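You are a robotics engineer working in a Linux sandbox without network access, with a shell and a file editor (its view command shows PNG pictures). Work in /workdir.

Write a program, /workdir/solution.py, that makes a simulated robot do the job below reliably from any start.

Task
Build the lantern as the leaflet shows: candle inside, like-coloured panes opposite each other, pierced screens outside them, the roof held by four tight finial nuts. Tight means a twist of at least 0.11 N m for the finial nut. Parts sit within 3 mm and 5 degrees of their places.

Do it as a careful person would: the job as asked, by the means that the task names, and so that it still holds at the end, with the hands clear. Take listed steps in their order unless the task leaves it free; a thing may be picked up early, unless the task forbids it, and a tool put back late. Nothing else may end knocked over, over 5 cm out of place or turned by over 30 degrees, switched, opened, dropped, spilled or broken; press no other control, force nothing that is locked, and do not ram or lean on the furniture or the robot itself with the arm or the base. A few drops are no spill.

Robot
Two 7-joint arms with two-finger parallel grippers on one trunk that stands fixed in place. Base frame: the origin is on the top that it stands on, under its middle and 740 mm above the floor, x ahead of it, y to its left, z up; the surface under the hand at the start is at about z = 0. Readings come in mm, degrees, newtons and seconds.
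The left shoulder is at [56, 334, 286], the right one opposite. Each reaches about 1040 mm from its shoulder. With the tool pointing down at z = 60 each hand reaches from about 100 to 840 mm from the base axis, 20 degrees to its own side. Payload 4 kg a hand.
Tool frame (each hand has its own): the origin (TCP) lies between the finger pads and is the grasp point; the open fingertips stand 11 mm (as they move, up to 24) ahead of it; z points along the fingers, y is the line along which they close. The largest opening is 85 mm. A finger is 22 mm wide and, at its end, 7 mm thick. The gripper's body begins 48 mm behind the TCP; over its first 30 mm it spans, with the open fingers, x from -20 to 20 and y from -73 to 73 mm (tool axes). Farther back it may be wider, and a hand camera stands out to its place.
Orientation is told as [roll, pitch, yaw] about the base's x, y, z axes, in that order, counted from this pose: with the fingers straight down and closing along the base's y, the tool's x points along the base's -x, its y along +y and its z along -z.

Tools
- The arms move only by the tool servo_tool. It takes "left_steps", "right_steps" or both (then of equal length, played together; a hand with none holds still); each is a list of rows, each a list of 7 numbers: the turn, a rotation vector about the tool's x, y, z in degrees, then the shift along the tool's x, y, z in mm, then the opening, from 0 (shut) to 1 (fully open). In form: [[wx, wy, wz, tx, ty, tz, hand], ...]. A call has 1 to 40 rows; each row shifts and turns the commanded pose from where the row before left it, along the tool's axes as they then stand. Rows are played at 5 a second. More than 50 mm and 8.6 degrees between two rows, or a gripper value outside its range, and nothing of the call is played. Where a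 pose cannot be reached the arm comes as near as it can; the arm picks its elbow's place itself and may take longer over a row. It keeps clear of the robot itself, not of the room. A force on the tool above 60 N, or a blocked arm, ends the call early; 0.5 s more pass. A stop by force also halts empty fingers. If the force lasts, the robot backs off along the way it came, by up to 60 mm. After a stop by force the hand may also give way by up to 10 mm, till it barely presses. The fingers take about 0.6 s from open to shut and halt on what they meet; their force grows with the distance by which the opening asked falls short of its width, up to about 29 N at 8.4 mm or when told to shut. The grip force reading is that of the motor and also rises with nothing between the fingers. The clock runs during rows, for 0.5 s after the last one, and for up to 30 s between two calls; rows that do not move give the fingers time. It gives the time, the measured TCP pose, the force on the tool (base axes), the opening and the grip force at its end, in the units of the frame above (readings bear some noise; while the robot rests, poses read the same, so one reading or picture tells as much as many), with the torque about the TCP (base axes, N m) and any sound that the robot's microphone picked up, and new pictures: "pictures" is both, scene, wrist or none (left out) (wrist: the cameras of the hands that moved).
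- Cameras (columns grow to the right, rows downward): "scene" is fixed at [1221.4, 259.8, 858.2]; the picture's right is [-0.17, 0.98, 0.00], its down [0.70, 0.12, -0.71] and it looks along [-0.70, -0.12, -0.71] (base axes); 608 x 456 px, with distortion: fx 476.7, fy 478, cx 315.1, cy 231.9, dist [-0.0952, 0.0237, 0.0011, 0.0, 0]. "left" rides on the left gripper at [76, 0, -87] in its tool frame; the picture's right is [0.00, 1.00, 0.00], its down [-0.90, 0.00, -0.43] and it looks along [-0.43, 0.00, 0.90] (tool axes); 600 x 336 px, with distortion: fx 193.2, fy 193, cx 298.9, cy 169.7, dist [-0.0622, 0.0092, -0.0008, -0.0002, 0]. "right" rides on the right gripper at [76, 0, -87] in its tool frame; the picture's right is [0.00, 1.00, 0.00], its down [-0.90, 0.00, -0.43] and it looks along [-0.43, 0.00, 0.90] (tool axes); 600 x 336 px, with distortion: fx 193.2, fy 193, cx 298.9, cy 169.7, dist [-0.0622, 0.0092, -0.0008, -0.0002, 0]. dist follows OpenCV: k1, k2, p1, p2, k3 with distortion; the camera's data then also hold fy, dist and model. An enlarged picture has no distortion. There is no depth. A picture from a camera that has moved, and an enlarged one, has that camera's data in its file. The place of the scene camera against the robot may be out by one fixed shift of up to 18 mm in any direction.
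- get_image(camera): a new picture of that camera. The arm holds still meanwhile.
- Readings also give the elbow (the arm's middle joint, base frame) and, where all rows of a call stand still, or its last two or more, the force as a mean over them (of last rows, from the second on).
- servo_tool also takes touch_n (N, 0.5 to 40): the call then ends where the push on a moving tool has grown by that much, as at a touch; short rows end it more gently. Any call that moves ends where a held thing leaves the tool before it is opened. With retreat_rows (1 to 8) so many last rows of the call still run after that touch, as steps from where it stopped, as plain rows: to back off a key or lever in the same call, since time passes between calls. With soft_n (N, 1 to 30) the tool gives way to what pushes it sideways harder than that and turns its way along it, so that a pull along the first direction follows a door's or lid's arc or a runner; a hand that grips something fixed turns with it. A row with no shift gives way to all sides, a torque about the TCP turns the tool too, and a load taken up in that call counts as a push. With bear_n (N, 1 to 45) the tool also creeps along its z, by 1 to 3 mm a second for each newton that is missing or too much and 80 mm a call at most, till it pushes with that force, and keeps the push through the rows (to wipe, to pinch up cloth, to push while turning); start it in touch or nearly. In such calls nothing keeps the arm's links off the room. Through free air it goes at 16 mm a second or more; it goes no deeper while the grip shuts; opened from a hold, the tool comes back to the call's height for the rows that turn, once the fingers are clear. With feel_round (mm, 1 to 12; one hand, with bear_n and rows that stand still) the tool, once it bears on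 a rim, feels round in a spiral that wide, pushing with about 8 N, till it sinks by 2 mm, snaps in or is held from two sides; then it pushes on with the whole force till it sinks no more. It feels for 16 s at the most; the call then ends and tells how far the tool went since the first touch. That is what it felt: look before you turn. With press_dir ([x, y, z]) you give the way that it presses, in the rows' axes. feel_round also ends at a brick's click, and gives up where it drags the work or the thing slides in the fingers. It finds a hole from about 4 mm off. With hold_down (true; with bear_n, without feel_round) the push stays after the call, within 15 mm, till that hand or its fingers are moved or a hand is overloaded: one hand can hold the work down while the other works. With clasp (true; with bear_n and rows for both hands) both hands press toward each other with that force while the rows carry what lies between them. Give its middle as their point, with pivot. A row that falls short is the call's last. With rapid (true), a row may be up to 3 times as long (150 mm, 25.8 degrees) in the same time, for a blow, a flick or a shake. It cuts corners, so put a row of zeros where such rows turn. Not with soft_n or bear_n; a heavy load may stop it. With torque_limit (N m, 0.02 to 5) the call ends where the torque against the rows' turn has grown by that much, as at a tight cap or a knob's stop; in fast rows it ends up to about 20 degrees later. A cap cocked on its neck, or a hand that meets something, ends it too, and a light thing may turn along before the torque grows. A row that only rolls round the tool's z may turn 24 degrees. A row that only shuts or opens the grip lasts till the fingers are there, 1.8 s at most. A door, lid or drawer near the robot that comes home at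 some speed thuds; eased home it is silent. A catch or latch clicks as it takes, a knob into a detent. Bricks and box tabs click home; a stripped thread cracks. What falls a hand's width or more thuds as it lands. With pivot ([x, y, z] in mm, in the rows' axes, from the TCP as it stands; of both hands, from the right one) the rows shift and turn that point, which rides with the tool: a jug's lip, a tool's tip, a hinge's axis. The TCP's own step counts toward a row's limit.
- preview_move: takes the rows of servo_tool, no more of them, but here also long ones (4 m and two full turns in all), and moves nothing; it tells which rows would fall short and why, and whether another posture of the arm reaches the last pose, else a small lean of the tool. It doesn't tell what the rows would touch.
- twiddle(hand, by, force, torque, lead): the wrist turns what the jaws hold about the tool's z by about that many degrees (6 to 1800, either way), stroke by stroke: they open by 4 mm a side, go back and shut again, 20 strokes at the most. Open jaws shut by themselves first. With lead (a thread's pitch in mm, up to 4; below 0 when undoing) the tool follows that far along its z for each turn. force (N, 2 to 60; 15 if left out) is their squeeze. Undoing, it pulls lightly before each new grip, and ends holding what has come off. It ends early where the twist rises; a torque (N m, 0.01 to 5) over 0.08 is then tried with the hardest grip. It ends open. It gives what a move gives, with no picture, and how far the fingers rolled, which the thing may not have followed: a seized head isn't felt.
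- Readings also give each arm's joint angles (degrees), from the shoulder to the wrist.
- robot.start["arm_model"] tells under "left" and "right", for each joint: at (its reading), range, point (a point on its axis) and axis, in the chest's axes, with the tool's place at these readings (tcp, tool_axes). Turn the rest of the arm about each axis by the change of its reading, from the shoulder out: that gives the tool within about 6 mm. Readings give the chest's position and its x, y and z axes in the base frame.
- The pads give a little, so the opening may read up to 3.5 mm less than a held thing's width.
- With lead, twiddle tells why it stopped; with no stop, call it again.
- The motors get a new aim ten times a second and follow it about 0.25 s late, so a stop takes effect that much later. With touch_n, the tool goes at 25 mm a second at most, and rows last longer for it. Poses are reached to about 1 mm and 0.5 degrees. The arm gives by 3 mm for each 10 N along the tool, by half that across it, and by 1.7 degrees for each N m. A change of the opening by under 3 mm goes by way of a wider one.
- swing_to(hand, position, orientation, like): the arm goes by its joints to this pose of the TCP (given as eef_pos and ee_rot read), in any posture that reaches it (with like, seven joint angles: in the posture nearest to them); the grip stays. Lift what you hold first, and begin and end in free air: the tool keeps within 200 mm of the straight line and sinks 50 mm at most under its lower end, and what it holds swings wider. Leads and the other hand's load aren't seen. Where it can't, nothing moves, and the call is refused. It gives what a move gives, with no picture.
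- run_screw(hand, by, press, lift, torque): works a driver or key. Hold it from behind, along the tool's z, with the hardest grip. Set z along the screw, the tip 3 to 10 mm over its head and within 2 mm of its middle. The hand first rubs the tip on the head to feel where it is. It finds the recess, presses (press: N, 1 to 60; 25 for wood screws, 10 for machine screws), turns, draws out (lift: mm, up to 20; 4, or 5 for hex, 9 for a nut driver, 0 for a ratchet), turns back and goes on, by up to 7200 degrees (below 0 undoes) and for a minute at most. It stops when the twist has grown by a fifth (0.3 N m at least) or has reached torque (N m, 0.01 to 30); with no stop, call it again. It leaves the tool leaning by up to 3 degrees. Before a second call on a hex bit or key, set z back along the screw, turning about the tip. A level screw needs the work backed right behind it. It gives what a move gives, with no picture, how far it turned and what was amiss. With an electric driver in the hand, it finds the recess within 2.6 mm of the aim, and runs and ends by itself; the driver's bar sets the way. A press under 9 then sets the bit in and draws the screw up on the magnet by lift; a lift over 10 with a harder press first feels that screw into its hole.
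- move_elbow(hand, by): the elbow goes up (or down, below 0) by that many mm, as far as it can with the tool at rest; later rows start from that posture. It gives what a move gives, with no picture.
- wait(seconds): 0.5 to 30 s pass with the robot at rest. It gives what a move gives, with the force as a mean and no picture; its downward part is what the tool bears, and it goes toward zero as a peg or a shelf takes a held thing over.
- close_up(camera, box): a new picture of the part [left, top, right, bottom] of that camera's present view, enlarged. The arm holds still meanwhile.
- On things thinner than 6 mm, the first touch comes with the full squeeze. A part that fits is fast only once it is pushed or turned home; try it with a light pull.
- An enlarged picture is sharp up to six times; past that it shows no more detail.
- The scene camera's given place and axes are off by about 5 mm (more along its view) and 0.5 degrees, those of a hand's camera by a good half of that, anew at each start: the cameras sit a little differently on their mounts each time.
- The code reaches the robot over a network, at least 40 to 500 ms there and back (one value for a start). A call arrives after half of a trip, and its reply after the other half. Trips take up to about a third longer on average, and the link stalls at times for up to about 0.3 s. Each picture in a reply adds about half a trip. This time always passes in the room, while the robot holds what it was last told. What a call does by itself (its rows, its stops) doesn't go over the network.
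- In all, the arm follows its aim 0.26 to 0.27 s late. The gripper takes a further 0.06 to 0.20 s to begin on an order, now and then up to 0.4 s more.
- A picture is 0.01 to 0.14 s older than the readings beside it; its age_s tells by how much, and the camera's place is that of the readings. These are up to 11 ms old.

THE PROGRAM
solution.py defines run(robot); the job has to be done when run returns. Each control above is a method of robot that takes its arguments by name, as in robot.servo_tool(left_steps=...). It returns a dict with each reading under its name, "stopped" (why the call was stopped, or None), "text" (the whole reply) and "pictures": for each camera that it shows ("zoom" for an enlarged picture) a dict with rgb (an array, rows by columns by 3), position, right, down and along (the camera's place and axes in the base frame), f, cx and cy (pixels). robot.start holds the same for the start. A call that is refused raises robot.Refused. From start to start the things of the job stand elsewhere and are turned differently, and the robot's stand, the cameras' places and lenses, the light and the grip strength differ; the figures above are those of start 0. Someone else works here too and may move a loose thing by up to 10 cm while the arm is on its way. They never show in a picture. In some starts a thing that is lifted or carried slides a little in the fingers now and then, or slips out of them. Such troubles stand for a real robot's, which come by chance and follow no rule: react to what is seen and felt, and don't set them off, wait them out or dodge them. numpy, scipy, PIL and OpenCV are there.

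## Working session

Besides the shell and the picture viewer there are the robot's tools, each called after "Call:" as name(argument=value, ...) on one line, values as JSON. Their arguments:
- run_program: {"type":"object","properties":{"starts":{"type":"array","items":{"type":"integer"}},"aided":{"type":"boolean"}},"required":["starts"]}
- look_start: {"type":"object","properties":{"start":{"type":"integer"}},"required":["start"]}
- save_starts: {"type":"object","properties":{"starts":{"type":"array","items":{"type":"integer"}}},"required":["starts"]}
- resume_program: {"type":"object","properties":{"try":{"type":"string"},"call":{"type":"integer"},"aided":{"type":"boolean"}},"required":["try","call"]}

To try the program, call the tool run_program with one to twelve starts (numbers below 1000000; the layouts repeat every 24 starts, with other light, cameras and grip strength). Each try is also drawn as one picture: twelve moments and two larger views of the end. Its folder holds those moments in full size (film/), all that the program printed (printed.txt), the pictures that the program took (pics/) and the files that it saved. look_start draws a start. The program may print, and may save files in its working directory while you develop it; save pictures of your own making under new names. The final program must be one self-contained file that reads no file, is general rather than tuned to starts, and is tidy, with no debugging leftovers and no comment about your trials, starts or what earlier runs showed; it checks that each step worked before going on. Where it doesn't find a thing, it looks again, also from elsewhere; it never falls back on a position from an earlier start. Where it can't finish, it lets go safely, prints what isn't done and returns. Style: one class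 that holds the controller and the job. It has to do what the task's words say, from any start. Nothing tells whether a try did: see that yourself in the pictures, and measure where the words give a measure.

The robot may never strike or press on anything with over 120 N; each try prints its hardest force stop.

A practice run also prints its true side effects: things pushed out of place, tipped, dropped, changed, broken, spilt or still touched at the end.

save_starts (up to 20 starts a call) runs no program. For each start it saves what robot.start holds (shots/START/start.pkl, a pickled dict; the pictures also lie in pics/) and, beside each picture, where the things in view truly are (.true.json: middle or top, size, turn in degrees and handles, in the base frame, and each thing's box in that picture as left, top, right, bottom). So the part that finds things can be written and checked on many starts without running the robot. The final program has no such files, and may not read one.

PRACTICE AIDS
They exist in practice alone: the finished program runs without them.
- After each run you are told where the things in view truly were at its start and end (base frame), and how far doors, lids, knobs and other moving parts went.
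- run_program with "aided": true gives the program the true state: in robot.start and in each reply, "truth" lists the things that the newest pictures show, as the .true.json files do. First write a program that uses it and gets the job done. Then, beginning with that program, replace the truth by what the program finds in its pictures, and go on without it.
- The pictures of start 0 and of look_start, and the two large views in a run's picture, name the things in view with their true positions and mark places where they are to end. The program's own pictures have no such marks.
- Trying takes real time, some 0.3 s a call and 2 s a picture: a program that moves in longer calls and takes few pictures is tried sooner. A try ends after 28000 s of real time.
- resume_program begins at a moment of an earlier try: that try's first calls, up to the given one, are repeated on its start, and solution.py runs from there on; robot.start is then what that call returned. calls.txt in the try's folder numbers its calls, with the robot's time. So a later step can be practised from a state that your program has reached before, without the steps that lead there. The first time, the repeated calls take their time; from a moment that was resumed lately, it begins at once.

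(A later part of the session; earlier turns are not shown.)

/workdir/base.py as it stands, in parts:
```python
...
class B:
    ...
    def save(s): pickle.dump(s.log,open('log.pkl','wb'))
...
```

```bash
cd /workdir; sed -n 940,1380p solution.py
```

```text
        self.move(hand, shift(z=35) @ seat @ self.load[hand].hold, pace=5, touch_n=5)
        self.lower(hand, seat)
        self.release(hand, seat)

    def bring(self, hand, seats, height, back=0):
        """Carries the load over the frame, its foot at a height and so far back from the camera, and
        sees where the frame is. Gives the easiest of some seats, which are in the frame's axes."""
        hold = self.load[hand].hold
        for _ in range(3):
            obstacles = self.obstacles(self.load[hand])
            seat = min(seats, key=lambda seat: (self.strain(hand, self.frame.pose @ seat @ hold, obstacles),
                                                abs(self.twist(hand, self.frame.pose @ seat @ hold))))
            goal = shift(z=height - seat[2, 3]) @ self.frame.pose @ seat @ hold
            self.travel(hand, pose(-back * goal[:3, 0]) @ goal)
            if self.confirm_seat(hand, seat):
                return self.frame.pose @ seat
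            self.park(hand)
            self.find(OTHER[hand], self.frame)
            self.park(OTHER[hand])
        raise RuntimeError("the frame can't be made out")

    # ---- Retrieving a sheet that has toppled ----

    def find_toppled(self, hand, sheet, aside):
        """Looks for a sheet that leans or lies so far aside from its last place; tells whether it is there.
        Its top is the end that lies higher and farther from its slot."""
        kind, views = "toppled", []
        guess = SimpleNamespace(kind=kind, pose=pose(aside * sheet.home[:3, 1]) @ sheet.pose)
        centre = self.middle(guess) * (1 - UP)
        for eye, twist in self.stations(hand, guess, 0):
            self.view_from(hand, eye, twist)
            views.append(self.snap(hand, centre + 30 * UP, 120))
        for turn in (0, 30, -30, 60, -60, 90):
            way, fits = spin(bearing(sheet.pose[:, 0]) + turn), []
            shifts = carry(way, lattice(span(35, 5), span(110, 5), range(1, 30, 7)))
            for tilts in np.arange(15, 165, 5).reshape(-1, 3):
                poses = [way @ spin(yaw) @ pose(turn=(tilt, 0, 0)) @ shift(z=-SHEET_HEIGHT / 2)
                         for tilt, yaw in product(tilts, span(15, 5))]
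                poses = [pose(centre - UP * self.underside(kind, where)) @ where for where in poses]
                where = self.fit(views, kind, self.search(views, kind, poses, shifts, 5), range(6), (6, 4, 3, 2, 1.2))
                if abs(where[2, 1]) > 0.15 and not self.miscoloured(views, sheet.kind, where, 60):
                    fits.append((np.mean([self.match(view, kind, where) for view in views]), where))
            match, where = max(fits, key=lambda fit: fit[0], default=(0, None))
            if match > 0.5:
                foot, top = carry(inv(sheet.home), carry(where, (0 * UP, SHEET_HEIGHT * UP)))
                sheet.pose = where if abs(top[1]) + 1.8 * top[2] > abs(foot[1]) + 1.8 * foot[2] else where @ UPSET
                return True
        return False

    @staticmethod
    def pinches():
        """Yields holds on a sheet's edges, each with a cost, and the tool pose and the opening to begin with:
        the fingers may come at a slant to the sheet, which then swings into line as they shut and rise."""
        for turn, depth, lean, slant, flip in product(
                range(0, 360, 90), (4, 8, 14, 22), span(45, 15), span(60, 10), (0, 180)):
            out, length = (45, SHEET_HEIGHT / 2) if turn % 180 else (SHEET_HEIGHT / 2, 45)
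            reach = depth * heading(lean)[0] + 11 * abs(heading(lean)[1])
            over = (reach * abs(heading(slant)[1]) + 5) / heading(slant)[0]
            opening, aside = over + 6, np.sign(slant) * (over - 4) / 2
            for along in span(length - 16, 10) if opening < 65 else ():
                edge = shift(z=SHEET_HEIGHT / 2) @ pitch(turn) @ shift(along, 0, out) @ HANG
                fingers = pitch(lean) @ shift(z=depth - finger_reach(opening)) @ spin(flip)
                cost = (slant / 50) ** 2 + (lean / 60) ** 2 + (along / 80) ** 2 + 16 / depth + edge[2, 3] / 300
                yield cost, edge @ fingers, edge @ pose(turn=(slant, 0, 0)) @ shift(y=aside) @ fingers, opening

    def pinch_up(self, sheet):
        """Picks a toppled sheet up by an edge that stands free, and gives the hand that holds it.
        One that leans is squeezed only lightly till it is clear, so that it can't lever the rack."""
        obstacles, best, way = self.obstacles(sheet), np.inf, None
        for cost, hold, start, opening in sorted(self.pinches(), key=lambda pinch: pinch[0]):
            tool = sheet.pose @ start
            tips = carry(tool, oblong(11, opening / 2 + 7, finger_reach(opening)))
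            for hand in SIDE:
                if cost < best and tool[2, 2] < -0.4 and tips[:, 2].min() > 0:
                    total = cost + self.strain(hand, tool, obstacles, opening) + self.missed(tool)
                    if total < best:
                        best, way = total, (hand, hold, tool, opening)
        if way is None:
            raise RuntimeError(f"no finger gets under the {sheet.kind}")
        hand, sheet.hold, tool, opening = way
        self.misses.append(tool)
        self.park(OTHER[hand])
        self.opening[hand] = opening
        self.travel(hand, tool @ shift(z=-APPROACH))
        if not self.move(hand, tool, pace=4, touch_n=4):
            self.move(hand, self.aim[hand] @ shift(z=-0.5))
        if norm(place_of(self.tool(hand) - tool)) > 10:
            self.move(hand, tool @ shift(z=-APPROACH), pace=10)
            raise RuntimeError(f"the fingers don't get round the {sheet.kind}")
        self.grip(hand, 0 if abs(sheet.pose[2, 1]) > 0.87 else opening - 8)
        held = tool @ inv(sheet.hold)
        low = self.underside(sheet.kind, held)
        for lift in np.arange(8, 150 - low, 8):
            while 0 < self.opening[hand] > self.width(hand) - 3:
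                self.grip(hand, max(self.opening[hand] - 3.2, 0))
            self.move(hand, shift(z=lift) @ tool, pace=4)
        if self.grip(hand, 0) < 0.45 * GRIPS[sheet.kind][0]:
            raise RuntimeError(f"the fingers missed the {sheet.kind}")
        sheet.pose, self.load[hand] = shift(z=35 - low) @ held, sheet
        return hand

    def plan_meeting(self, giver):
        """Where to hold a sheet out, and which way round the other hand is to take it: by its top, if there is room."""
        sheet, hand = self.load[giver], OTHER[giver]
        balls, obstacles, ways = np.concatenate([HAND, jaws(10)]), self.obstacles(sheet), []
        for upset, flip in product((False, True), (0, 180)):
            end = (UPSET if upset else np.eye(4)) @ spin(flip)
            hold = end @ self.grasp(105)
            gaps = norm(carry(hold, balls[:, None, :3]) - carry(sheet.hold, balls[:, :3]), axis=-1)
            room = (gaps - balls[:, None, 3] - balls[:, 3]).min()
            for x, yaw, turn in product((430, 500), (90, -90), range(0, 360, 10)) if room > 8 else ():
                where = pose((x, 0, 310)) @ spin(yaw) @ pitch(turn) @ shift(z=-SHEET_HEIGHT / 2)
                tools = (giver, where @ sheet.hold), (hand, where @ hold)
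                if all(tool[2, 2] < 0.2 and SIDE[arm] * tool[1, 2] < 0.2 for arm, tool in tools):
                    cost = sum(self.strain(arm, tool, obstacles) + np.exp(2 * tool[2, 2]) for arm, tool in tools)
                    ways.append((cost + 3 * upset + 15 / room, where, end))
        cost, where, end = min(ways, key=lambda way: way[0], default=(np.inf, None, None))
        if cost == np.inf:
            raise RuntimeError(f"the {sheet.kind} can't be handed over")
        return where, end

    def pass_sheet(self, giver):
        """Holds a sheet out for the other hand, which looks at it from both sides and takes it.
        If that hand has to take it by its foot, it passes it back."""
        sheet, hand, kind = self.load[giver], OTHER[giver], "toppled"
        meeting, end = self.plan_meeting(giver)
        hold = end @ self.grasp(105)
        self.travel(giver, meeting @ sheet.hold)
        self.opening[hand], views = GRIPS[sheet.kind][1], []
        for aside in (-140, 140):
            self.travel(hand, meeting @ hold @ shift(0, aside, -APPROACH - 50))
            views.append(self.snap(hand, carry(meeting, UP * SHEET_HEIGHT / 2), 120))
        poses = [swing(place_of(self.tool(giver)), meeting[:3, 1] * angle) @ meeting for angle in span(45, 3)]
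        where = self.search(views, kind, poses, lattice(span(39, 3), (0,), span(39, 3)) @ meeting[:3, :3].T, 3)
        where = self.fit(views, kind, where, range(6), (4, 3, 2, 1.2, 0.8))
        if np.mean([self.match(view, kind, where) for view in views]) < 0.35:
            raise RuntimeError(f"the {sheet.kind} can't be made out in the fingers")
        self.travel(hand, where @ hold @ shift(z=-APPROACH))
        self.close_in(hand, sheet.kind, where @ hold)
        self.seize(hand, sheet, where)
        self.release(giver, sheet.home @ inv(end))
        self.park(giver)
        return hand if hold[2, 3] > 60 else self.pass_sheet(hand)

    # ---- The job ----

    def every(self, *kinds):
        return [thing for thing in self.things if thing.kind in kinds]

    def first(self, kind):
        return self.every(kind)[0]

    def strike_off(self, thing):
        self.things = [other for other in self.things if other is not thing]

    def survey(self):
        """Finds the parts roughly, then the frame and the rack exactly."""
        for hand in ("right", "left"):
            self.park(hand)
        self.ceiling, views = 175, []
        for turn in (0, -6, 6):
            views += self.sweep("left", self.fan("left", turn))
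            self.things, self.leaflet = [], self.spot_leaflet(views)
            for kind, count in KIT.items():
                self.things += [SimpleNamespace(kind=kind, pose=where, views=[])
                                for where in islice(self.spot(views, kind, self.things), count)]
            if len(self.things) == sum(KIT.values()):
                break
        else:
            raise RuntimeError("some parts were not found")
        self.frame, rack, self.clearing = self.first("frame"), self.first("rack"), place_of(self.first("roof").pose)
        self.find("left", self.frame)
        self.park("left")
        self.find("right", self.frame)
        self.find("right", rack)
        for slot in SLOTS:
            where = rack.pose @ pose(slot)
            face = carry(where, lattice(span(36, 12), (0,), (70, 100)))[None]
            kind = max(SHEETS, key=lambda kind: self.share(views + rack.views, SHEETS[kind], face).mean())
            self.things.append(SimpleNamespace(kind=kind, pose=where, views=[], home=None))
        if [len(self.every(kind)) for kind in SHEETS] != [2, 2, 4]:
            raise RuntimeError("the panes and screens could not be told apart")
        self.park("right")

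    def pass_candle(self, candle):
        """Picks up the lying candle with the left hand, and takes it over by its top with the right."""
        holds = [(self.grasp(20, lean, depth), abs(abs(lean) - 90) / 30 + depth / 10)
                 for lean in (*range(-120, -70, 5), *range(75, 125, 5)) for depth in (3, 6, 10)]
        self.take("left", candle, self.choose("left", candle, holds))
        meeting = pose((430, 20, 290), (45, 0, 0)) @ spin(90)
        meeting = min((meeting @ spin(angle) for angle in (0, 180)), key=lambda where: (where @ candle.hold)[2, 2])
        self.travel("left", meeting @ candle.hold)
        hold = min((spin(angle) @ self.grasp(56) for angle in (0, 180)), key=lambda hold: (meeting @ hold)[2, 0])
        self.opening["right"] = GRIPS["candle"][1]
        self.travel("right", meeting @ hold @ shift(z=-APPROACH - 20))
        self.regard("left")
        where = self.tool("left") @ inv(candle.hold)
        where = where @ spin(bearing((inv(where) @ meeting)[:, 0]))
        self.close_in("right", "candle", where @ hold)
        self.seize("right", candle, where)
        places = [place_of(self.frame.pose) * share + self.shoulder["left"] * (1 - UP) * (1 - share)
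                  for share in (0.4, 0.5, 0.6)]
        obstacles = self.obstacles(candle)
        aside = min((pose(place) @ spin(angle) for place in places for angle in range(0, 360, 45)),
                    key=lambda seat: self.strain("right", seat @ candle.hold, obstacles, GRIPS["candle"][1]))
        self.release("left", aside, 75)
        self.park("left")

    def set_candle(self):
        candle, hand = self.first("candle"), "left"
        seats = [shift(z=FLOOR) @ spin(angle) for angle in range(0, 360, 90)]
        self.find(hand, candle)
        if tilt_of(candle.pose) > 45:
            self.pass_candle(candle)
            hand = "right"
        else:
            holds = [(self.grasp(height, lean, 10), abs(lean) / 15 + height / 40)
                     for lean in range(-30, 31, 2) for height in (44, 56)]
            self.take(hand, candle, self.choose(hand, candle, holds, [self.frame.pose @ seat for seat in seats]))
        for _ in range(4):
            seat = self.bring(hand, seats, 180)
            self.regard(hand)
            self.move(hand, shift(z=150) @ seat @ candle.hold, pace=5)
            if abs(self.lower(hand, seat)) < 4.5:
                break
            self.rise(hand, 180 - FLOOR, pace=15)
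        else:
            raise RuntimeError("the candle does not go into its ring")
        self.release(hand, seat, 58, 0)
        self.rise(hand, 130, pace=15)
        if not self.confirm(hand, candle) or norm(place_of(candle.pose - seat)) > 4:
            raise RuntimeError("the candle does not stand in its ring")
        self.park(hand)
        self.strike_off(candle)

    def insert(self, hand, slot):
        """Leads the held sheet into a slot and lets go. No finger fits between a
        screen and its pane, so a screen slides down the last part by itself."""
        sheet = self.load[hand]
        for nudge in ((0, 0), (0, 1.2), (2, 0), (0, -1.2), (-2, 0), (0, 2.5), (0, -2.5)):
            seat = self.bring(hand, [slot, slot @ spin(180)], 195) @ shift(*nudge)
            if self.lower(hand, shift(z=116) @ seat, 40, 7) < 0:
                break
            self.rise(hand, 40, pace=10)
        else:
            raise RuntimeError(f"the {sheet.kind} does not go into its slot")
        goal = shift(z=1) @ seat @ sheet.hold
        if sheet.kind == "screen":
            goal[2, 3] = FLOOR + SHEET_HEIGHT + FINGERTIP + 2
        self.move(hand, goal, pace=5, touch_n=8)
        self.release(hand, seat, 14, 52)

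    def fetch_sheet(self, kind):
        """Takes a sheet by its top, and gives the hand that holds it. One that has left the rack before
        may have toppled. If one that hasn't stands elsewhere, the rack has moved with all that is in it."""
        sheet, hand = min(self.every(kind), key=lambda sheet: sheet.home is None), "right"
        self.park("left")
        if sheet.home is not None:
            toppled = self.find_toppled(hand, sheet, 0)
            if not toppled and not self.inspect(hand, sheet):
                toppled = any(self.find_toppled(hand, sheet, aside) for aside in (-120, 120))
            if toppled:
                return self.pass_sheet(self.pinch_up(sheet))
        seen = SimpleNamespace(**vars(sheet))
        self.find(hand, seen)
        sheet = min(self.every(kind), key=lambda sheet: norm(place_of(sheet.pose - seen.pose)))
        if sheet.home is None and norm(place_of(sheet.pose - seen.pose)) > 4:
            motion = seen.pose @ inv(self.align(kind, sheet.pose, seen.pose))
            for thing in self.every("rack", *SHEETS):
                thing.pose = motion @ thing.pose
        sheet.pose, sheet.home, sheet.views = seen.pose, seen.pose, seen.views
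        self.take(hand, sheet, self.choose(hand, sheet, [(self.grasp(105), 0), (self.grasp(112), 0.7)]))
        return hand

    def set_sheet(self, kind, side):
        """Sets a sheet in and presses on its edge, to feel that it is home.
        One that slips out right over its slot may have fallen home as well."""
        hand = self.fetch_sheet(kind)
        sheet, slot = self.load[hand], spin(side) @ shift(0, 57.9 if kind == "screen" else 50.8, FLOOR)
        try:
            self.insert(hand, slot)
        except RuntimeError:
            if self.load[hand] or norm(place_of(self.tool(hand) - self.frame.pose @ slot)[:2]) > 8:
                raise
        edge = carry(self.frame.pose @ slot, (0, 3.5, SHEET_HEIGHT + FINGERTIP))
        gap = self.probe(hand, pose(edge - place_of(self.aim[hand])) @ self.aim[hand])
        if abs(gap) > 3:
            sheet.pose = shift(z=gap) @ self.frame.pose @ slot
            raise RuntimeError(f"the {kind} does not sit in its slot")
        self.strike_off(sheet)

    def set_roof(self):
        roof, hand = self.first("roof"), "left"
        seats = [shift(z=POST_TOP) @ spin(angle) for angle in range(0, 360, 90)]
        self.park("right")
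        self.park("left")
        self.find(hand, roof)
        holds = [(self.grasp(65, lean, 12), abs(lean) / 10) for lean in range(-20, 21, 4)]
        self.take(hand, roof, self.choose(hand, roof, holds, [self.frame.pose @ seat for seat in seats]))
        for _ in range(4):
            seat = self.bring(hand, seats, 190, 45)
            self.regard(hand)
            self.move(hand, shift(z=30) @ seat @ roof.hold, pace=5)
            if abs(self.lower(hand, seat, 30)) < 3.5:
                break
            self.rise(hand, 30, pace=8)
        else:
            raise RuntimeError("the roof does not go over the studs")
        self.release(hand, seat)
        self.strike_off(roof)
        self.frame.kind, self.ceiling = "lantern", 232

    def restage(self, hand, nut):
        """Moves a nut that lies, or stands awkwardly, to where the roof stood, and tells whether it could.
        If one move can't stand it up, it is laid with its tip away from the arm, from where the next can."""
        holds = [(self.grasp(12, lean, depth), (depth - 12) / 5)
                 for lean in range(-160, 161, 4) for depth in (12, 13.5, 15, 17, 18.5, 20)]
        away = bearing(self.clearing - self.shoulder[hand]) + span(30, 15)
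        for tilts, yaws in (((0, 10, 20), range(0, 360, 15)), ((88,), away), ((126,), away)):
            targets = [self.resting("nut", self.clearing, tilt, yaw) @ spin(angle)
                       for tilt, yaw, angle in product(tilts, yaws, (0, 180))]
            way = self.choose(hand, nut, holds, targets)
            if way:
                self.park(OTHER[hand])
                self.take(hand, nut, way)
                self.set_down(hand, way[2])
                self.park(hand)
                return True
        return False

    def fetch_nut(self):
        """Takes the nearest loose nut with the left hand, upright and from straight
        above. One that neither hand can get at waits till the others are gone."""
        for nut in sorted(self.every("nut"), key=lambda nut: norm(place_of(nut.pose) - self.shoulder["left"])):
            for _ in range(5):
                self.find("left", nut)
                way = self.choose("left", nut, [(self.grasp(24), 0)])
                if way:
                    self.take("left", nut, way)
                    return nut
                if not any(self.restage(hand, nut) for hand in SIDE):
                    break
        raise RuntimeError("no nut can be taken")

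    def set_nut(self, post):
        """Starts a nut on a stud, with a wobble if it rests on the stud's end.
        A light pull after the first part of a turn tells that the thread has taken."""
        hand, nut = "left", self.fetch_nut()
        seats = [pose(post + THREAD_TOP * UP) @ spin(angle) for angle in range(0, 360, 15)]
        for _ in range(4):
            seat = self.bring(hand, seats, 200)
            self.regard(hand)
            self.move(hand, shift(z=24) @ seat @ nut.hold, pace=5)
            wobble = 2.2 if self.lower(hand, seat, 24, 4) > 2 else 0
            self.play(hand, [pose(wobble * np.sin(np.pi * part) * heading(1080 * part))
                             @ self.aim[hand] @ spin(75 * part) for part in np.arange(1, 37) / 36], bear_n=5)
            if not self.rise(hand, 20, pace=1, touch_n=4 + max(self.push(hand), 0)):
                break
        else:
            raise RuntimeError("the nut does not take on its stud")
        self.release(hand, seat, back=25)
        self.strike_off(nut)

    def tighten(self, post):
        """Runs a nut down till it is tight, and feels by its tip that it sits on the roof."""
        hand = "left"
        if norm(place_of(self.tool(hand)) - carry(self.frame.pose, post + STUD_TOP * UP)) > 90:
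            self.find(hand, self.frame)
        foot = carry(self.frame.pose, post)
        over = pose(foot) @ spin(bearing(foot - self.shoulder[hand]) + 180) @ HANG
        self.opening[hand] = GRIPS["nut"][1]
        self.travel(hand, shift(z=THREAD_TOP + 60) @ over)
        if not self.move(hand, shift(z=THREAD_TOP + 28) @ over, pace=3, touch_n=5):
            raise RuntimeError("the fingers do not go round the nut")
        for _ in range(5):
            stop = self.note(hand, self.robot.twiddle(hand=hand, by=1800, lead=0.8, torque=TORQUE))["stopped"]
            if stop:
                break
        self.opening[hand] = GRIPS["nut"][1]
        self.rise(hand, 45, pace=10)
        tip = POST_TOP + PLATE + PARTS["nut"].size[2] + FINGERTIP
        gap = self.probe(hand, shift(z=tip - self.aim[hand][2, 3]) @ self.aim[hand])
        if "rose to the torque" not in str(stop) or abs(gap) > 2.5:
            raise RuntimeError("the nut is not tight on the roof")
        self.park(hand)

    def recover(self):
        """Puts back what the hands hold, or failing that puts it down, and tells whether both got out of the way."""
        parked = 0
        for hand in sorted(SIDE, key=lambda hand: self.load[hand] is not None):
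            for attempt in range(3):
                try:
                    if self.load[hand] and attempt == 1:
                        self.park(hand)
                    if self.load[hand] and attempt == 2:
                        self.rise(hand, -self.aim[hand][2, 3], pace=5, touch_n=5)
                        self.release(hand, self.tool(hand) @ inv(self.load[hand].hold))
                    elif self.load[hand]:
                        self.set_down(hand, self.load[hand].pose)
                    self.park(hand)
                    parked += 1
                    break
                except self.troubles as trouble:
                    print(trouble)
        return parked == len(SIDE)

    def steps(self):
        yield "finding the parts", self.survey
        yield "the candle", self.set_candle
        for kind, sides in (("orange pane", (0, 180)), ("purple pane", (90, 270)), ("screen", (0, 90, 180, 270))):
            for number, side in enumerate(sides, 1):
                yield f"{kind} {number}", partial(self.set_sheet, kind, side)
        yield "the roof", self.set_roof
        for number, post in enumerate(POSTS[[0, 2, 1, 3]], 1):
            yield f"nut {number}", partial(self.set_nut, post)
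            yield f"tightening nut {number}", partial(self.tighten, post)

    def attempt(self, name, step):
        """Does a step, beginning anew after a trouble; tells whether it got done."""
        for _ in range(6):
            try:
                step()
                return True
            except self.troubles as trouble:
                print(f"{name}: {trouble}")
                if not self.recover():
                    break
        return False

    def build(self):
        steps = list(self.steps())
        for done, (name, step) in enumerate(steps):
            if not self.attempt(name, step):
                print("Not done:", ", ".join(name for name, _ in steps[done:]))
                return
        print("The lantern is built.")


def run(robot):
    LanternBuilder(robot).build()
```

```bash
cd /workdir; wc -l runs/039_start93/calls.txt runs/039_start96/calls.txt; tail -90 runs/039_start93/calls.txt | cut -c1-220; echo; grep -n -i -B6 -A6 "swing" runs/039_start96/calls.txt | cut -c1-260
```

```text
  446 runs/039_start93/calls.txt
  434 runs/039_start96/calls.txt
  880 total
357 1212.5 s close_up
358 1214.9 s servo_tool
359 1219.5 s servo_tool
360 1227.9 s servo_tool
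361 1230.6 s servo_tool
362 1233.3 s servo_tool
363 1235.1 s servo_tool
364 1239.6 s servo_tool
365 1242.9 s servo_tool
366 1305.5 s twiddle
367 1376.3 s twiddle
368 1416.7 s twiddle
369 1418.8 s servo_tool
370 1420.8 s servo_tool
371 1422.5 s servo_tool
372 1425.2 s servo_tool
373 1426.5 s servo_tool
374 1432.4 s servo_tool
375 1436.3 s servo_tool
376 1436.7 s close_up
377 1439.7 s servo_tool
378 1440.1 s close_up
379 1449.5 s servo_tool
380 1452.1 s servo_tool
381 1453.3 s move_elbow
382 1455.6 s servo_tool
383 1456.0 s close_up
384 1457.6 s servo_tool
385 1461.4 s servo_tool
386 1463.1 s servo_tool
387 1463.5 s close_up
388 1465.4 s servo_tool
389 1466.9 s servo_tool
390 1471.7 s servo_tool
391 1473.4 s servo_tool
392 1477.3 s servo_tool
393 1477.7 s close_up
394 1480.6 s servo_tool
395 1481.0 s close_up
396 1492.2 s servo_tool
397 1494.6 s servo_tool
398 1495.9 s move_elbow
399 1498.0 s servo_tool
400 1498.4 s close_up
401 1500.2 s servo_tool
402 1504.1 s servo_tool
403 1506.1 s servo_tool
404 1506.5 s close_up
405 1508.5 s servo_tool
406 1508.8 s close_up
407 1514.5 s servo_tool
408 1514.9 s close_up
409 1516.7 s servo_tool
410 1518.8 s servo_tool
411 1522.6 s servo_tool
412 1524.3 s servo_tool
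413 1526.6 s servo_tool
414 1530.2 s servo_tool
415 1533.1 s servo_tool
416 1533.5 s close_up
417 1536.4 s servo_tool
418 1536.8 s close_up
419 1543.9 s servo_tool
420 1544.3 s close_up
421 1545.9 s servo_tool
422 1549.6 s servo_tool
423 1551.5 s servo_tool
424 1552.0 s close_up
425 1553.9 s servo_tool
426 1554.3 s close_up
427 1559.4 s servo_tool
428 1559.8 s close_up
429 1560.4 s close_up
430 1562.7 s servo_tool
431 1567.0 s servo_tool
432 1575.3 s servo_tool
433 1578.5 s servo_tool
434 1580.2 s servo_tool
435 1581.9 s servo_tool
436 1586.4 s servo_tool
437 1589.7 s servo_tool
438 1652.3 s twiddle
439 1723.6 s twiddle
440 1762.1 s twiddle
441 1764.2 s servo_tool
442 1766.1 s servo_tool
443 1768.1 s servo_tool
444 1771.1 s servo_tool
445 1772.7 s servo_tool
446 1777.7 s servo_tool

1-1 6.7 s servo_tool
2-2 13.0 s servo_tool
3:3 19.7 s swing_to
4-4 21.4 s servo_tool
5-5 21.6 s close_up
6-6 23.8 s servo_tool
7-7 23.9 s close_up
8-8 26.2 s servo_tool
9-9 26.4 s close_up
--
232-232 525.9 s servo_tool
233-233 528.6 s servo_tool
234-234 529.7 s servo_tool
235-235 534.5 s servo_tool
236-236 536.3 s servo_tool
237-237 537.9 s servo_tool
238:238 544.1 s swing_to
239-239 545.8 s servo_tool
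240-240 547.2 s servo_tool
241-241 549.8 s servo_tool
242-242 550.0 s close_up
243-243 552.6 s servo_tool
244-244 552.8 s close_up
```

View /workdir/runs/039_start93/film.png

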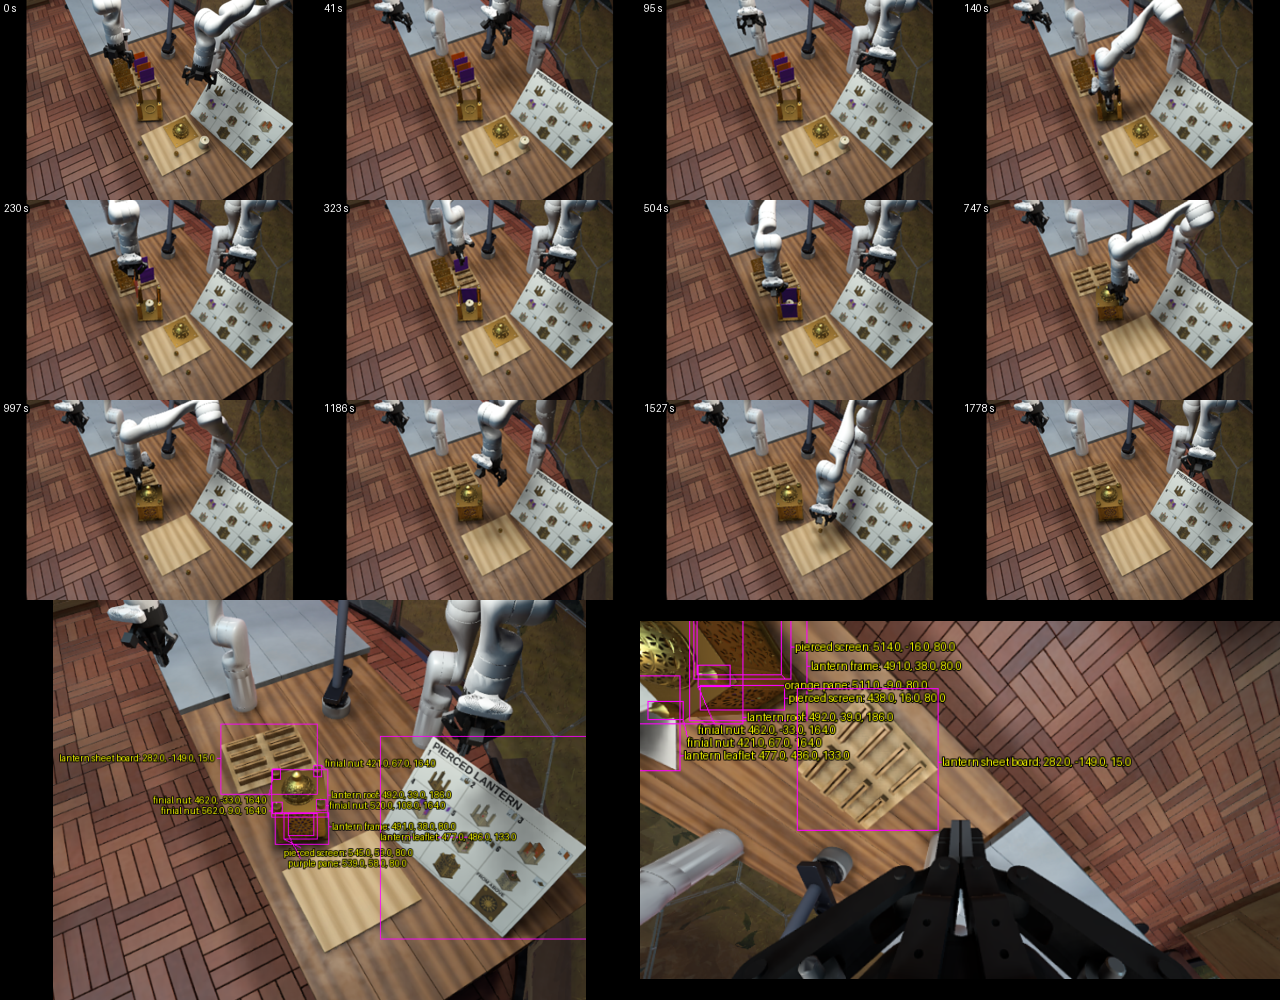

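```bash
cd /workdir; ls runs/039_*/film.png; python3 - <<'E'
from PIL import Image, ImageDraw
import glob
ss=[92,93,94,96,97,98,99,100,102,103,104,105]
for k in range(2):
    sheet=Image.new("RGB",(3*640,2*480))
    for i,s in enumerate(ss[6*k:6*k+6]):
        im=Image.open(f"runs/039_start{s}/film.png").convert("RGB").crop((53,600,587,1000)).resize((640,480),Image.LANCZOS)
        ImageDraw.Draw(im).text((5,5),f"start {s}",fill=(0,255,255))
        sheet.paste(im,((i%3)*640,(i//3)*480))
    sheet.save(f"/tmp/ends_{k}.png")
E
for s in 92 93 94 96 97 98 99 100 102 103 104 105; do echo "== $s"; cat runs/039_start$s/printed.txt; cmp runs/039_start$s/solution.py solution.py; done; ls; ls src; cat mk.py
```

```text
runs/039_start100/film.png
runs/039_start102/film.png
runs/039_start103/film.png
runs/039_start104/film.png
runs/039_start105/film.png
runs/039_start92/film.png
runs/039_start93/film.png
runs/039_start94/film.png
runs/039_start96/film.png
runs/039_start97/film.png
runs/039_start98/film.png
runs/039_start99/film.png
== 92
The lantern is built.
== 93
nut 4: the nut slipped out of the fingers
the left arm was stopped on its way
The lantern is built.
== 94
nut 3: the nut has been moved
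The lantern is built.
== 96
the roof: it found no way there; nothing moved
The lantern is built.
== 97
purple pane 2: the purple pane slipped out of the fingers
The lantern is built.
== 98
The lantern is built.
== 99
nut 4: the nut has been moved
The lantern is built.
== 100
The lantern is built.
== 102
The lantern is built.
== 103
nut 2: the nut has been moved
The lantern is built.
== 104
The lantern is built.
== 105
The lantern is built.
__pycache__
base.py
chk.py
collect.py
ex.py
final_v9.py
geo1.pkl
geo1.py
lg.py
mk.py
mont.py
mot.py
nutlog.py
pics
runs
shots
show.py
solution.py
src
src_v1
src_v2
src_v3
src_v4
src_v5
src_v6
src_v7
src_v8
src_v9
start0
sub.py
tab.py
__pycache__
a2_parts.py
a_head.py
b_motion.py
c_vision.py
col.py
col2.py
d_find.py
data.py
dev.py
e2_fallen.py
e_handle.py
f_job.py
trace.py
x_drop.py
x_fall.py
x_hem.py
x_nut.py
x_stand.py
import sys
P=['a_head','a2_parts','b_motion','c_vision','d_find','e_handle','e2_fallen','f_job']+([] if 'final' in sys.argv else ['trace']+sys.argv[1:])
s=''.join(open(f'/workdir/src/{p}.py').read()+('\n' if p=='a2_parts' else '') for p in P)
compile(s,'solution.py','exec'); open('/workdir/solution.py','w').write(s); print(len(s.split('\n')),'lines')
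```

View /tmp/ends_0.png

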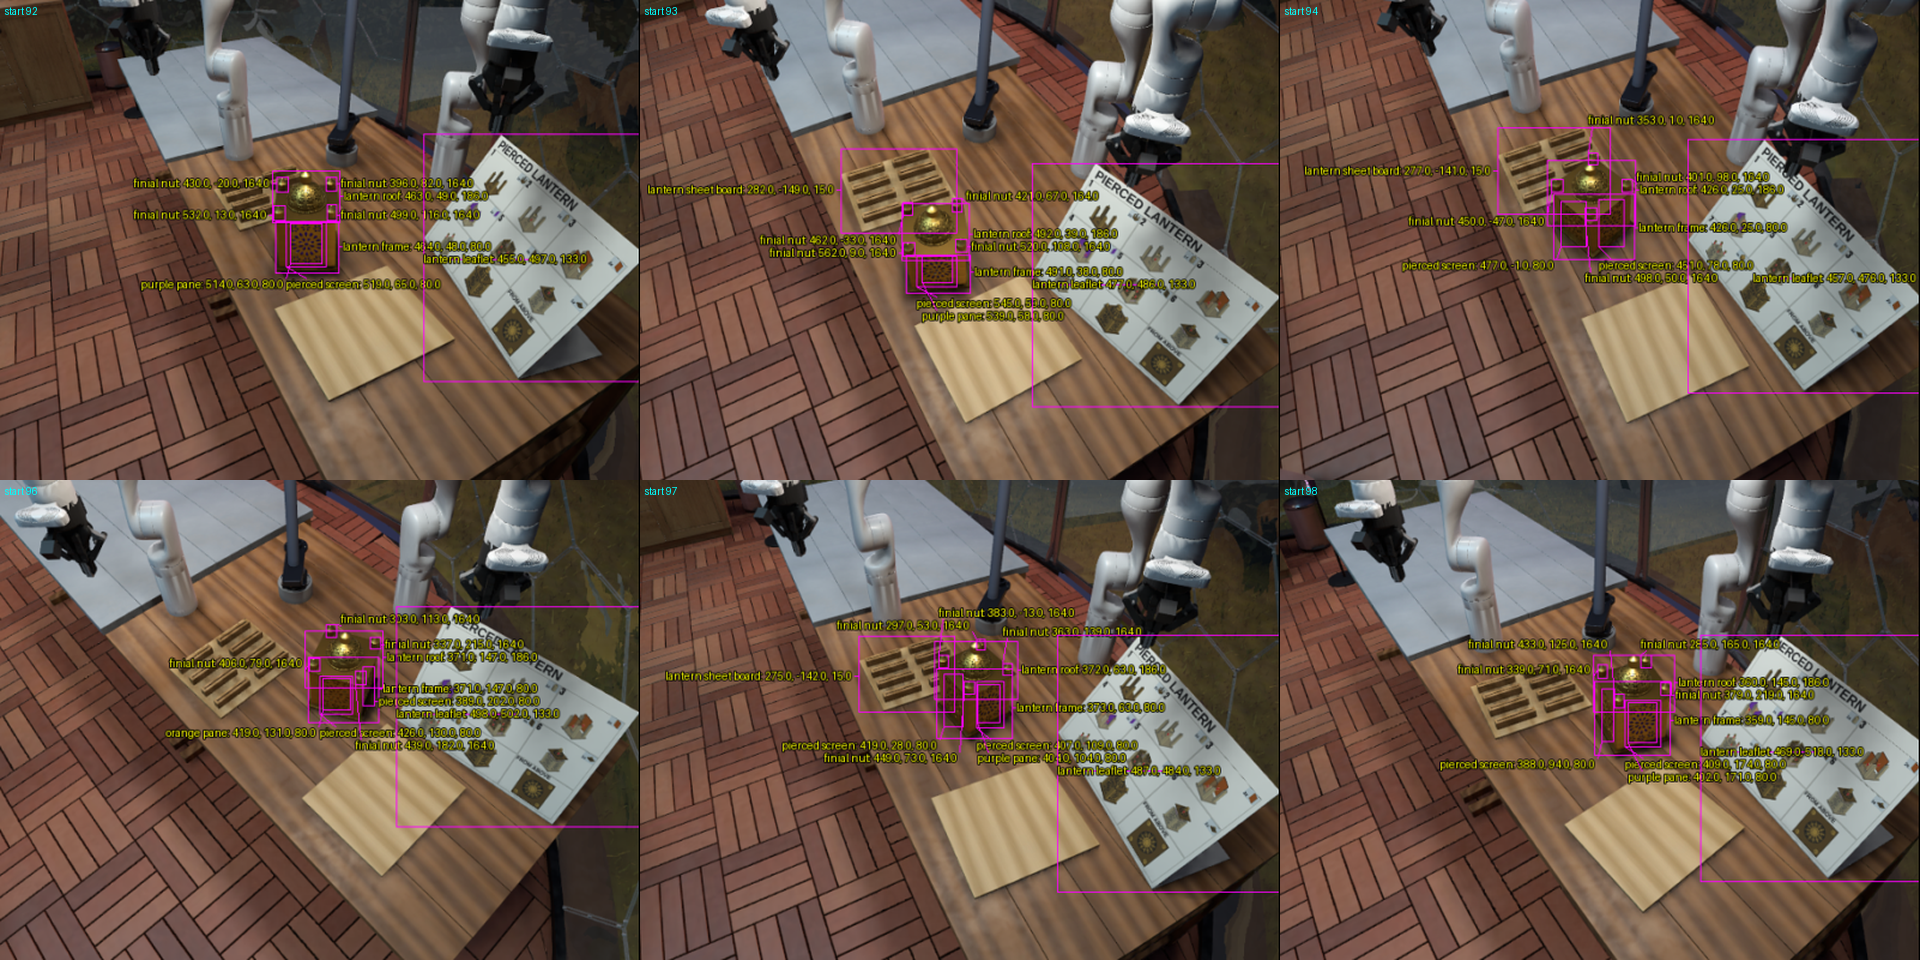

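View /tmp/ends_1.png

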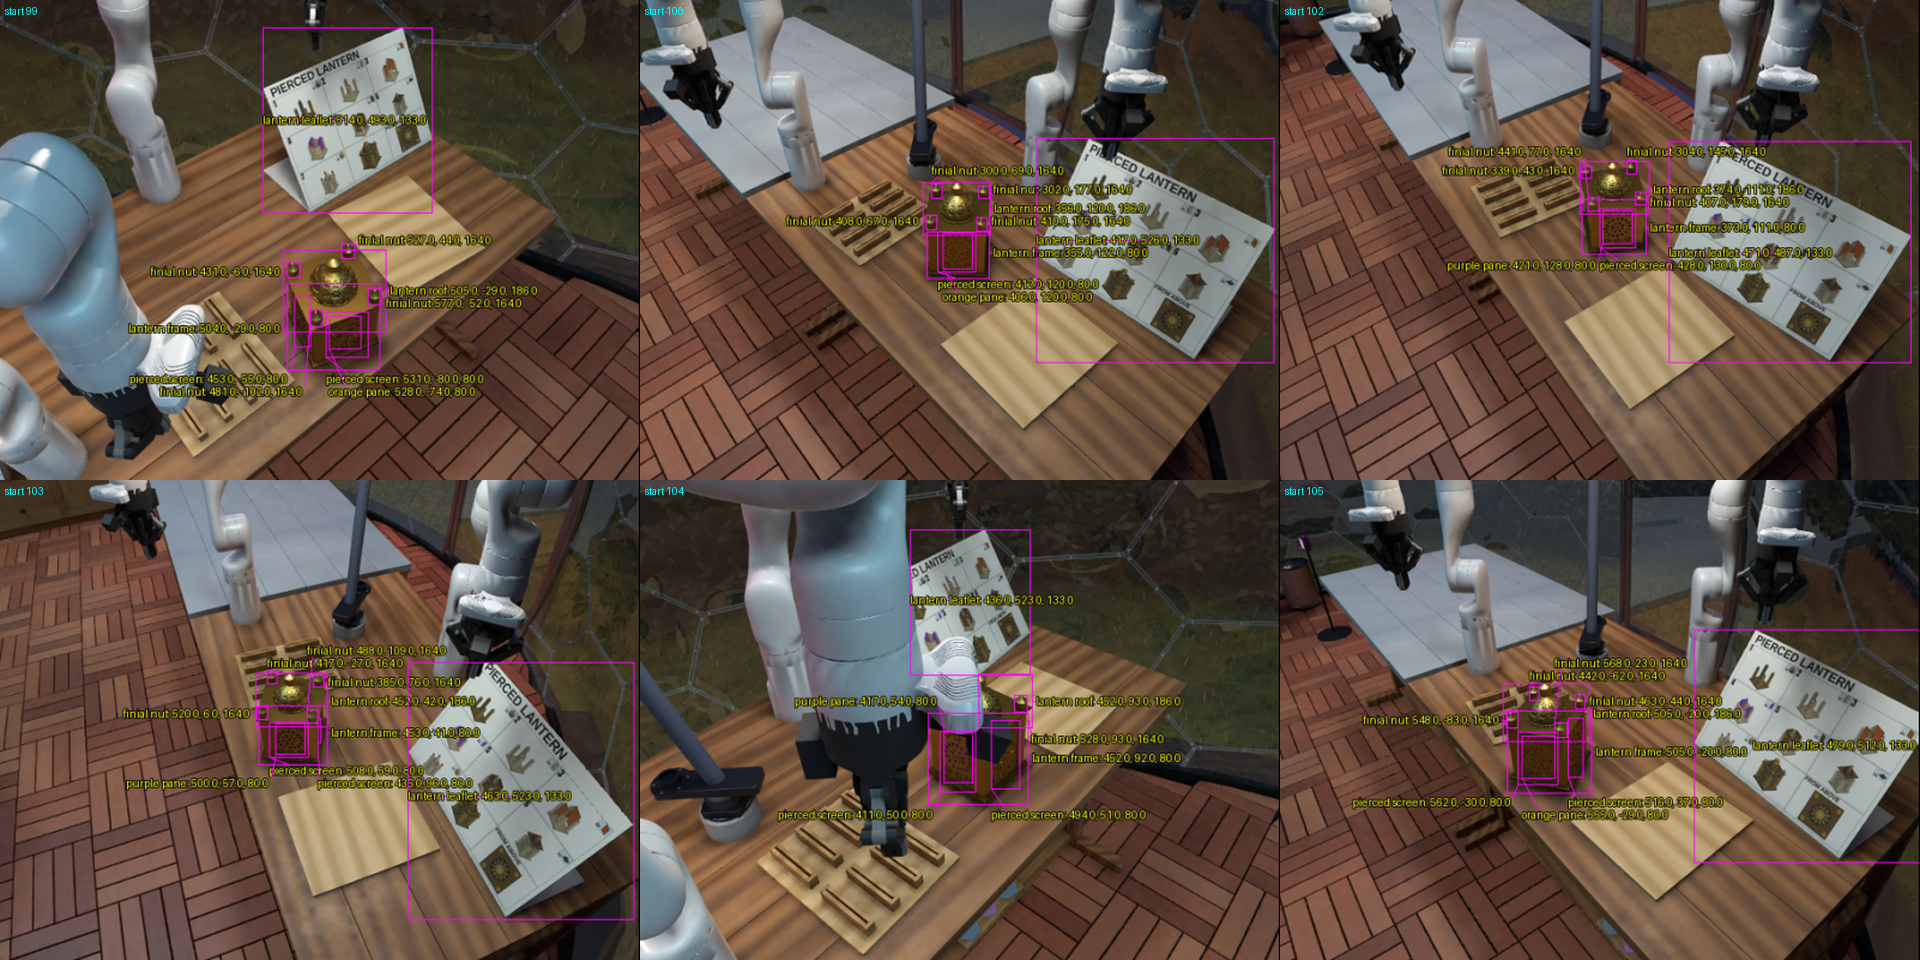

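View /workdir/runs/039_start104/film.png

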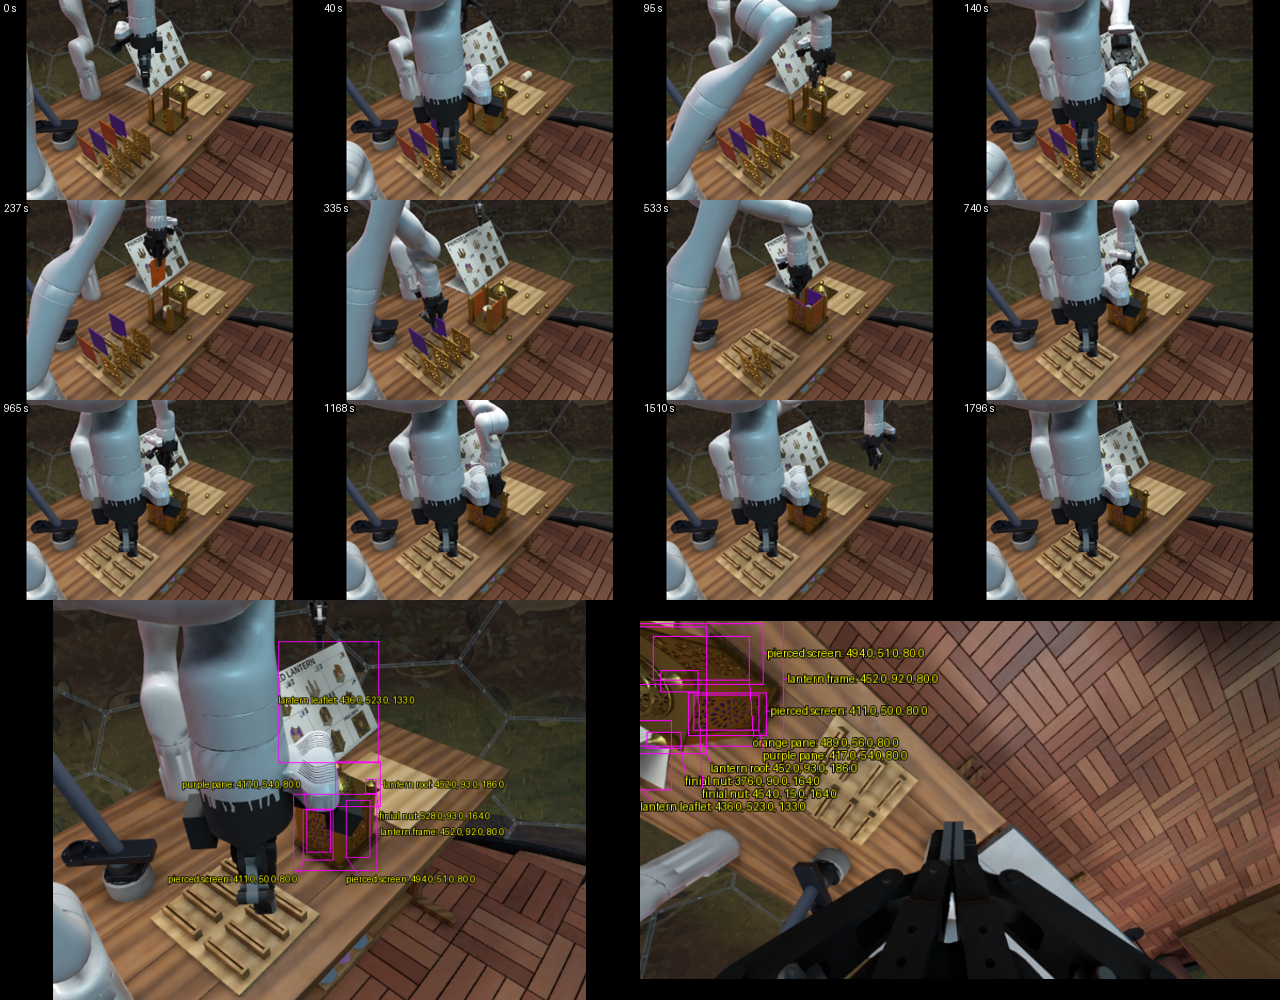

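```bash
cd /workdir; cat src/trace.py; cat lg.py; cat sub.py; echo; for d in runs/03[6-9]_*; do echo -n "$(basename $d):$(grep -c swing_to $d/calls.txt) "; done; echo; grep -l "no way there" runs/*/printed.txt; grep -c "stopped on its way" runs/*/printed.txt | grep -v ":0"
```

```text
# DEV TRACE (appended to the program for practice runs only)
import sys as _sys, pickle as _pk, time as _tm, traceback as _tb
np.set_printoptions(suppress=True, precision=1, linewidth=220)
def _brief(r):
    return ' | '.join(l[:220] for l in r['text'].split('\n') if l.strip() and not l.startswith(('left_','right_','chest','t:','left joints','right joints','truth','picture','zoom','Picture')))
def _ps(w):
    return f"{place_of(w)} y{bearing(w[:,0]):.1f} t{tilt_of(w):.1f}"
class _Spy:
    def __init__(s, r): s.r = r; s.start = r.start; s.Refused = r.Refused; s.last = r.start; s.n = 0
    def __getattr__(s, n):
        def f(**k):
            s.n += 1
            r = s.last = getattr(s.r, n)(**k)
            h = k.get('hand') or ('left' if 'left_steps' in k else 'right')
            if n != 'close_up':
                print(f"   #{s.n} {r['t']:.0f}s {n[:5]} {h[0]}", r[h+'_eef_pos'], r[h+'_ee_rot'], 'o', r[h+'_opening'], 'F', r[h+'_force'], 'J', np.round(r[h+'_joint angles']).astype(int), _brief(r))
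            return r
        return f
class _Dev(LanternBuilder):
    log = []
    def snap(s, hand, centre, size):
        v = super().snap(hand, centre, size); v.n = s.robot.n; v.truth = s.robot.last.get('truth', [])
        d = dict(vars(v), mount=s.mount[hand], by=[f.name for f in _tb.extract_stack()[-6:-1]]); d['rgb'] = cv2.imencode('.jpg', v.rgb[:, :, ::-1], [1, 97])[1]
        d['load'] = v.load and dict(kind=v.load.kind, hold=v.load.hold); s.log.append(d); s.view = v
        if v.load:
            w = v.tool @ inv(v.load.hold); s.versus('HELD', v.load.kind, w, v.tool)
        return v
    def versus(s, tag, kind, w, axes=np.eye(4)):
        c = carry(w, UP * PARTS[kind].size[2] / 2)
        T = [t for t in s.view.truth if kind in t['name'] and 'board' not in t['name'] and (kind != 'lantern')]
        if T:
            t = min(T, key=lambda t: norm(c - t['centre']))
            print(f'     {tag} {kind} truth-est', (t['centre'] - c) @ axes[:3, :3], 'yaw', round(wrap(t['yaw'] - bearing(w[:, 0]), PARTS[kind].period), 1), 'tilt', t['tilt'], round(tilt_of(w), 1))
    def match(s, view, kind, where):
        m = super().match(view, kind, where)
        if _sys._getframe(1).f_code.co_qualname.startswith('LanternBuilder.locate') or kind == 'toppled' and m < 0.45 and 'find_' in _sys._getframe(1).f_code.co_qualname: return m
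        print(f'     match #{view.n} {kind} {m:.2f}', _ps(where))
        [d for d in s.log if d['n'] == view.n][0].setdefault('fits', []).append((kind, where, m)); return m
    def inspect(s, hand, thing, *a):
        ok = super().inspect(hand, thing, *a); print('  inspect', hand, thing.kind, ok, _ps(thing.pose)); s.versus('', thing.kind, thing.pose)
        return ok
    def probe(s, *a):
        g = super().probe(*a); print(f'  probe {g:.1f}'); return g
    def regard(s, hand):
        h = hand; t = s.load[h]; before = s.tool(h) @ inv(t.hold); d = super().regard(hand); w = s.tool(h) @ inv(t.hold)
        if t.kind in SHEETS: return d
        s.log[-1]['regard'] = (t.kind, before, s.tool(h))
        print(f'  regard {t.kind} slid {d:.1f}'); s.versus('AFTER', t.kind, w, s.tool(h)); return d
    def confirm(s, hand, thing, *a, **k):
        w = thing.pose; ok = super().confirm(hand, thing, *a, **k); print('  confirm', thing.kind, ok, place_of(thing.pose - w)); s.versus('', thing.kind, thing.pose); return ok
    def choose(s, hand, thing, holds, targets=()):
        t = _tm.process_time(); w = super().choose(hand, thing, holds, targets)
        print('  choose', thing.kind, w and (f'take tw{s.twist(hand,w[0]@w[1]):.0f} lean{180-tilt_of(w[0]@w[1]):.0f} hold', _ps(w[1]), w[2] is not None and f'put {_ps(w[2])} tw{s.twist(hand,w[2]@w[1]):.0f} lean{180-tilt_of(w[2]@w[1]):.0f}'), f'{_tm.process_time()-t:.1f}s'); return w
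    def lower(s, *a, **k):
        h = super().lower(*a, **k); print(f'  lower {h:.1f}'); return h
    def recover(s, *a, **k):
        print('TROUBLE', s.robot.n, _sys.exc_info()[1], file=_sys.__stdout__ if _OUT is None else _OUT); return super().recover(*a, **k)
for _n in ('survey', 'set_candle', 'set_sheet', 'set_roof', 'set_nut', 'tighten', 'restage', 'pass_candle', 'sweep'):
    def _w(s, *a, _n=_n, **k):
        print('STEP', _n, [x for x in a if isinstance(x, (str, int))], '#', s.robot.n, f'cpu {_tm.process_time():.0f}'); return getattr(LanternBuilder, _n)(s, *a, **k)
    setattr(_Dev, _n, _w)
_OUT = None
def run(robot):
    global _OUT
    _OUT = _sys.stdout; _sys.stdout = open('out.txt', 'w', buffering=1)
    b = globals().get('_Exp', _Dev)(_Spy(robot))
    try:
        b.build()
    except Exception:
        print(_tb.format_exc()); print(_tb.format_exc()[-900:], file=_OUT)
    finally:
        _pk.dump(b.log, open('log.pkl', 'wb')); _sys.stdout.close(); _sys.stdout = _OUT
        print(open('out.txt').read().strip().split('\n')[-1][:300], b.robot.n, 'calls')
import sys,re,glob
r=glob.glob(f'/workdir/runs/{sys.argv[1]}')[0]; a,b=int(sys.argv[2]),int(sys.argv[3]); n=0
for l in open(r+'/out.txt'):
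    m=re.match(r'   #(\d+)',l)
    if m: n=int(m.group(1))
    if a<=n<=b:
        if 'J' not in sys.argv: l=re.sub(r' J \[[^\]]*\]','',l)
        l=l.replace('the force on the tool changed by as much as was asked; the commanded pose now lies on the row\'s line, as far along as the tool got','TOUCH').replace('servo ','').replace('truth-est','t-e')
        print(re.sub(' +',' ',l.rstrip())[:int(__import__("os").environ.get("W",200))])
def sub(f,a,b,n=1):
    p=f'/workdir/src/{f}.py'; s=open(p).read(); assert s.count(a)==n,(f,a,s.count(a)); open(p,'w').write(s.replace(a,b))

036_start51:1 036_start69:1 036_start72:4 036_start73:1 037_start1:5 037_start10:2 037_start11:1 037_start12:2 037_start4:3 037_start5:4 037_start7:1 037_start9:2 038_start101:1 038_start82:2 038_start83:1 038_start84:1 038_start85:2 038_start86:2 038_start87:1 038_start88:1 038_start89:3 038_start90:1 038_start91:0 038_start95:2 039_start100:3 039_start102:3 039_start103:1 039_start104:0 039_start105:1 039_start92:1 039_start93:1 039_start94:1 039_start96:2 039_start97:2 039_start98:4 039_start99:1 
runs/039_start96/printed.txt
runs/017_start5/printed.txt:1
runs/019_start7/printed.txt:1
runs/024_start29/printed.txt:1
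runs/035_start7/printed.txt:2
runs/039_start93/printed.txt:1
```

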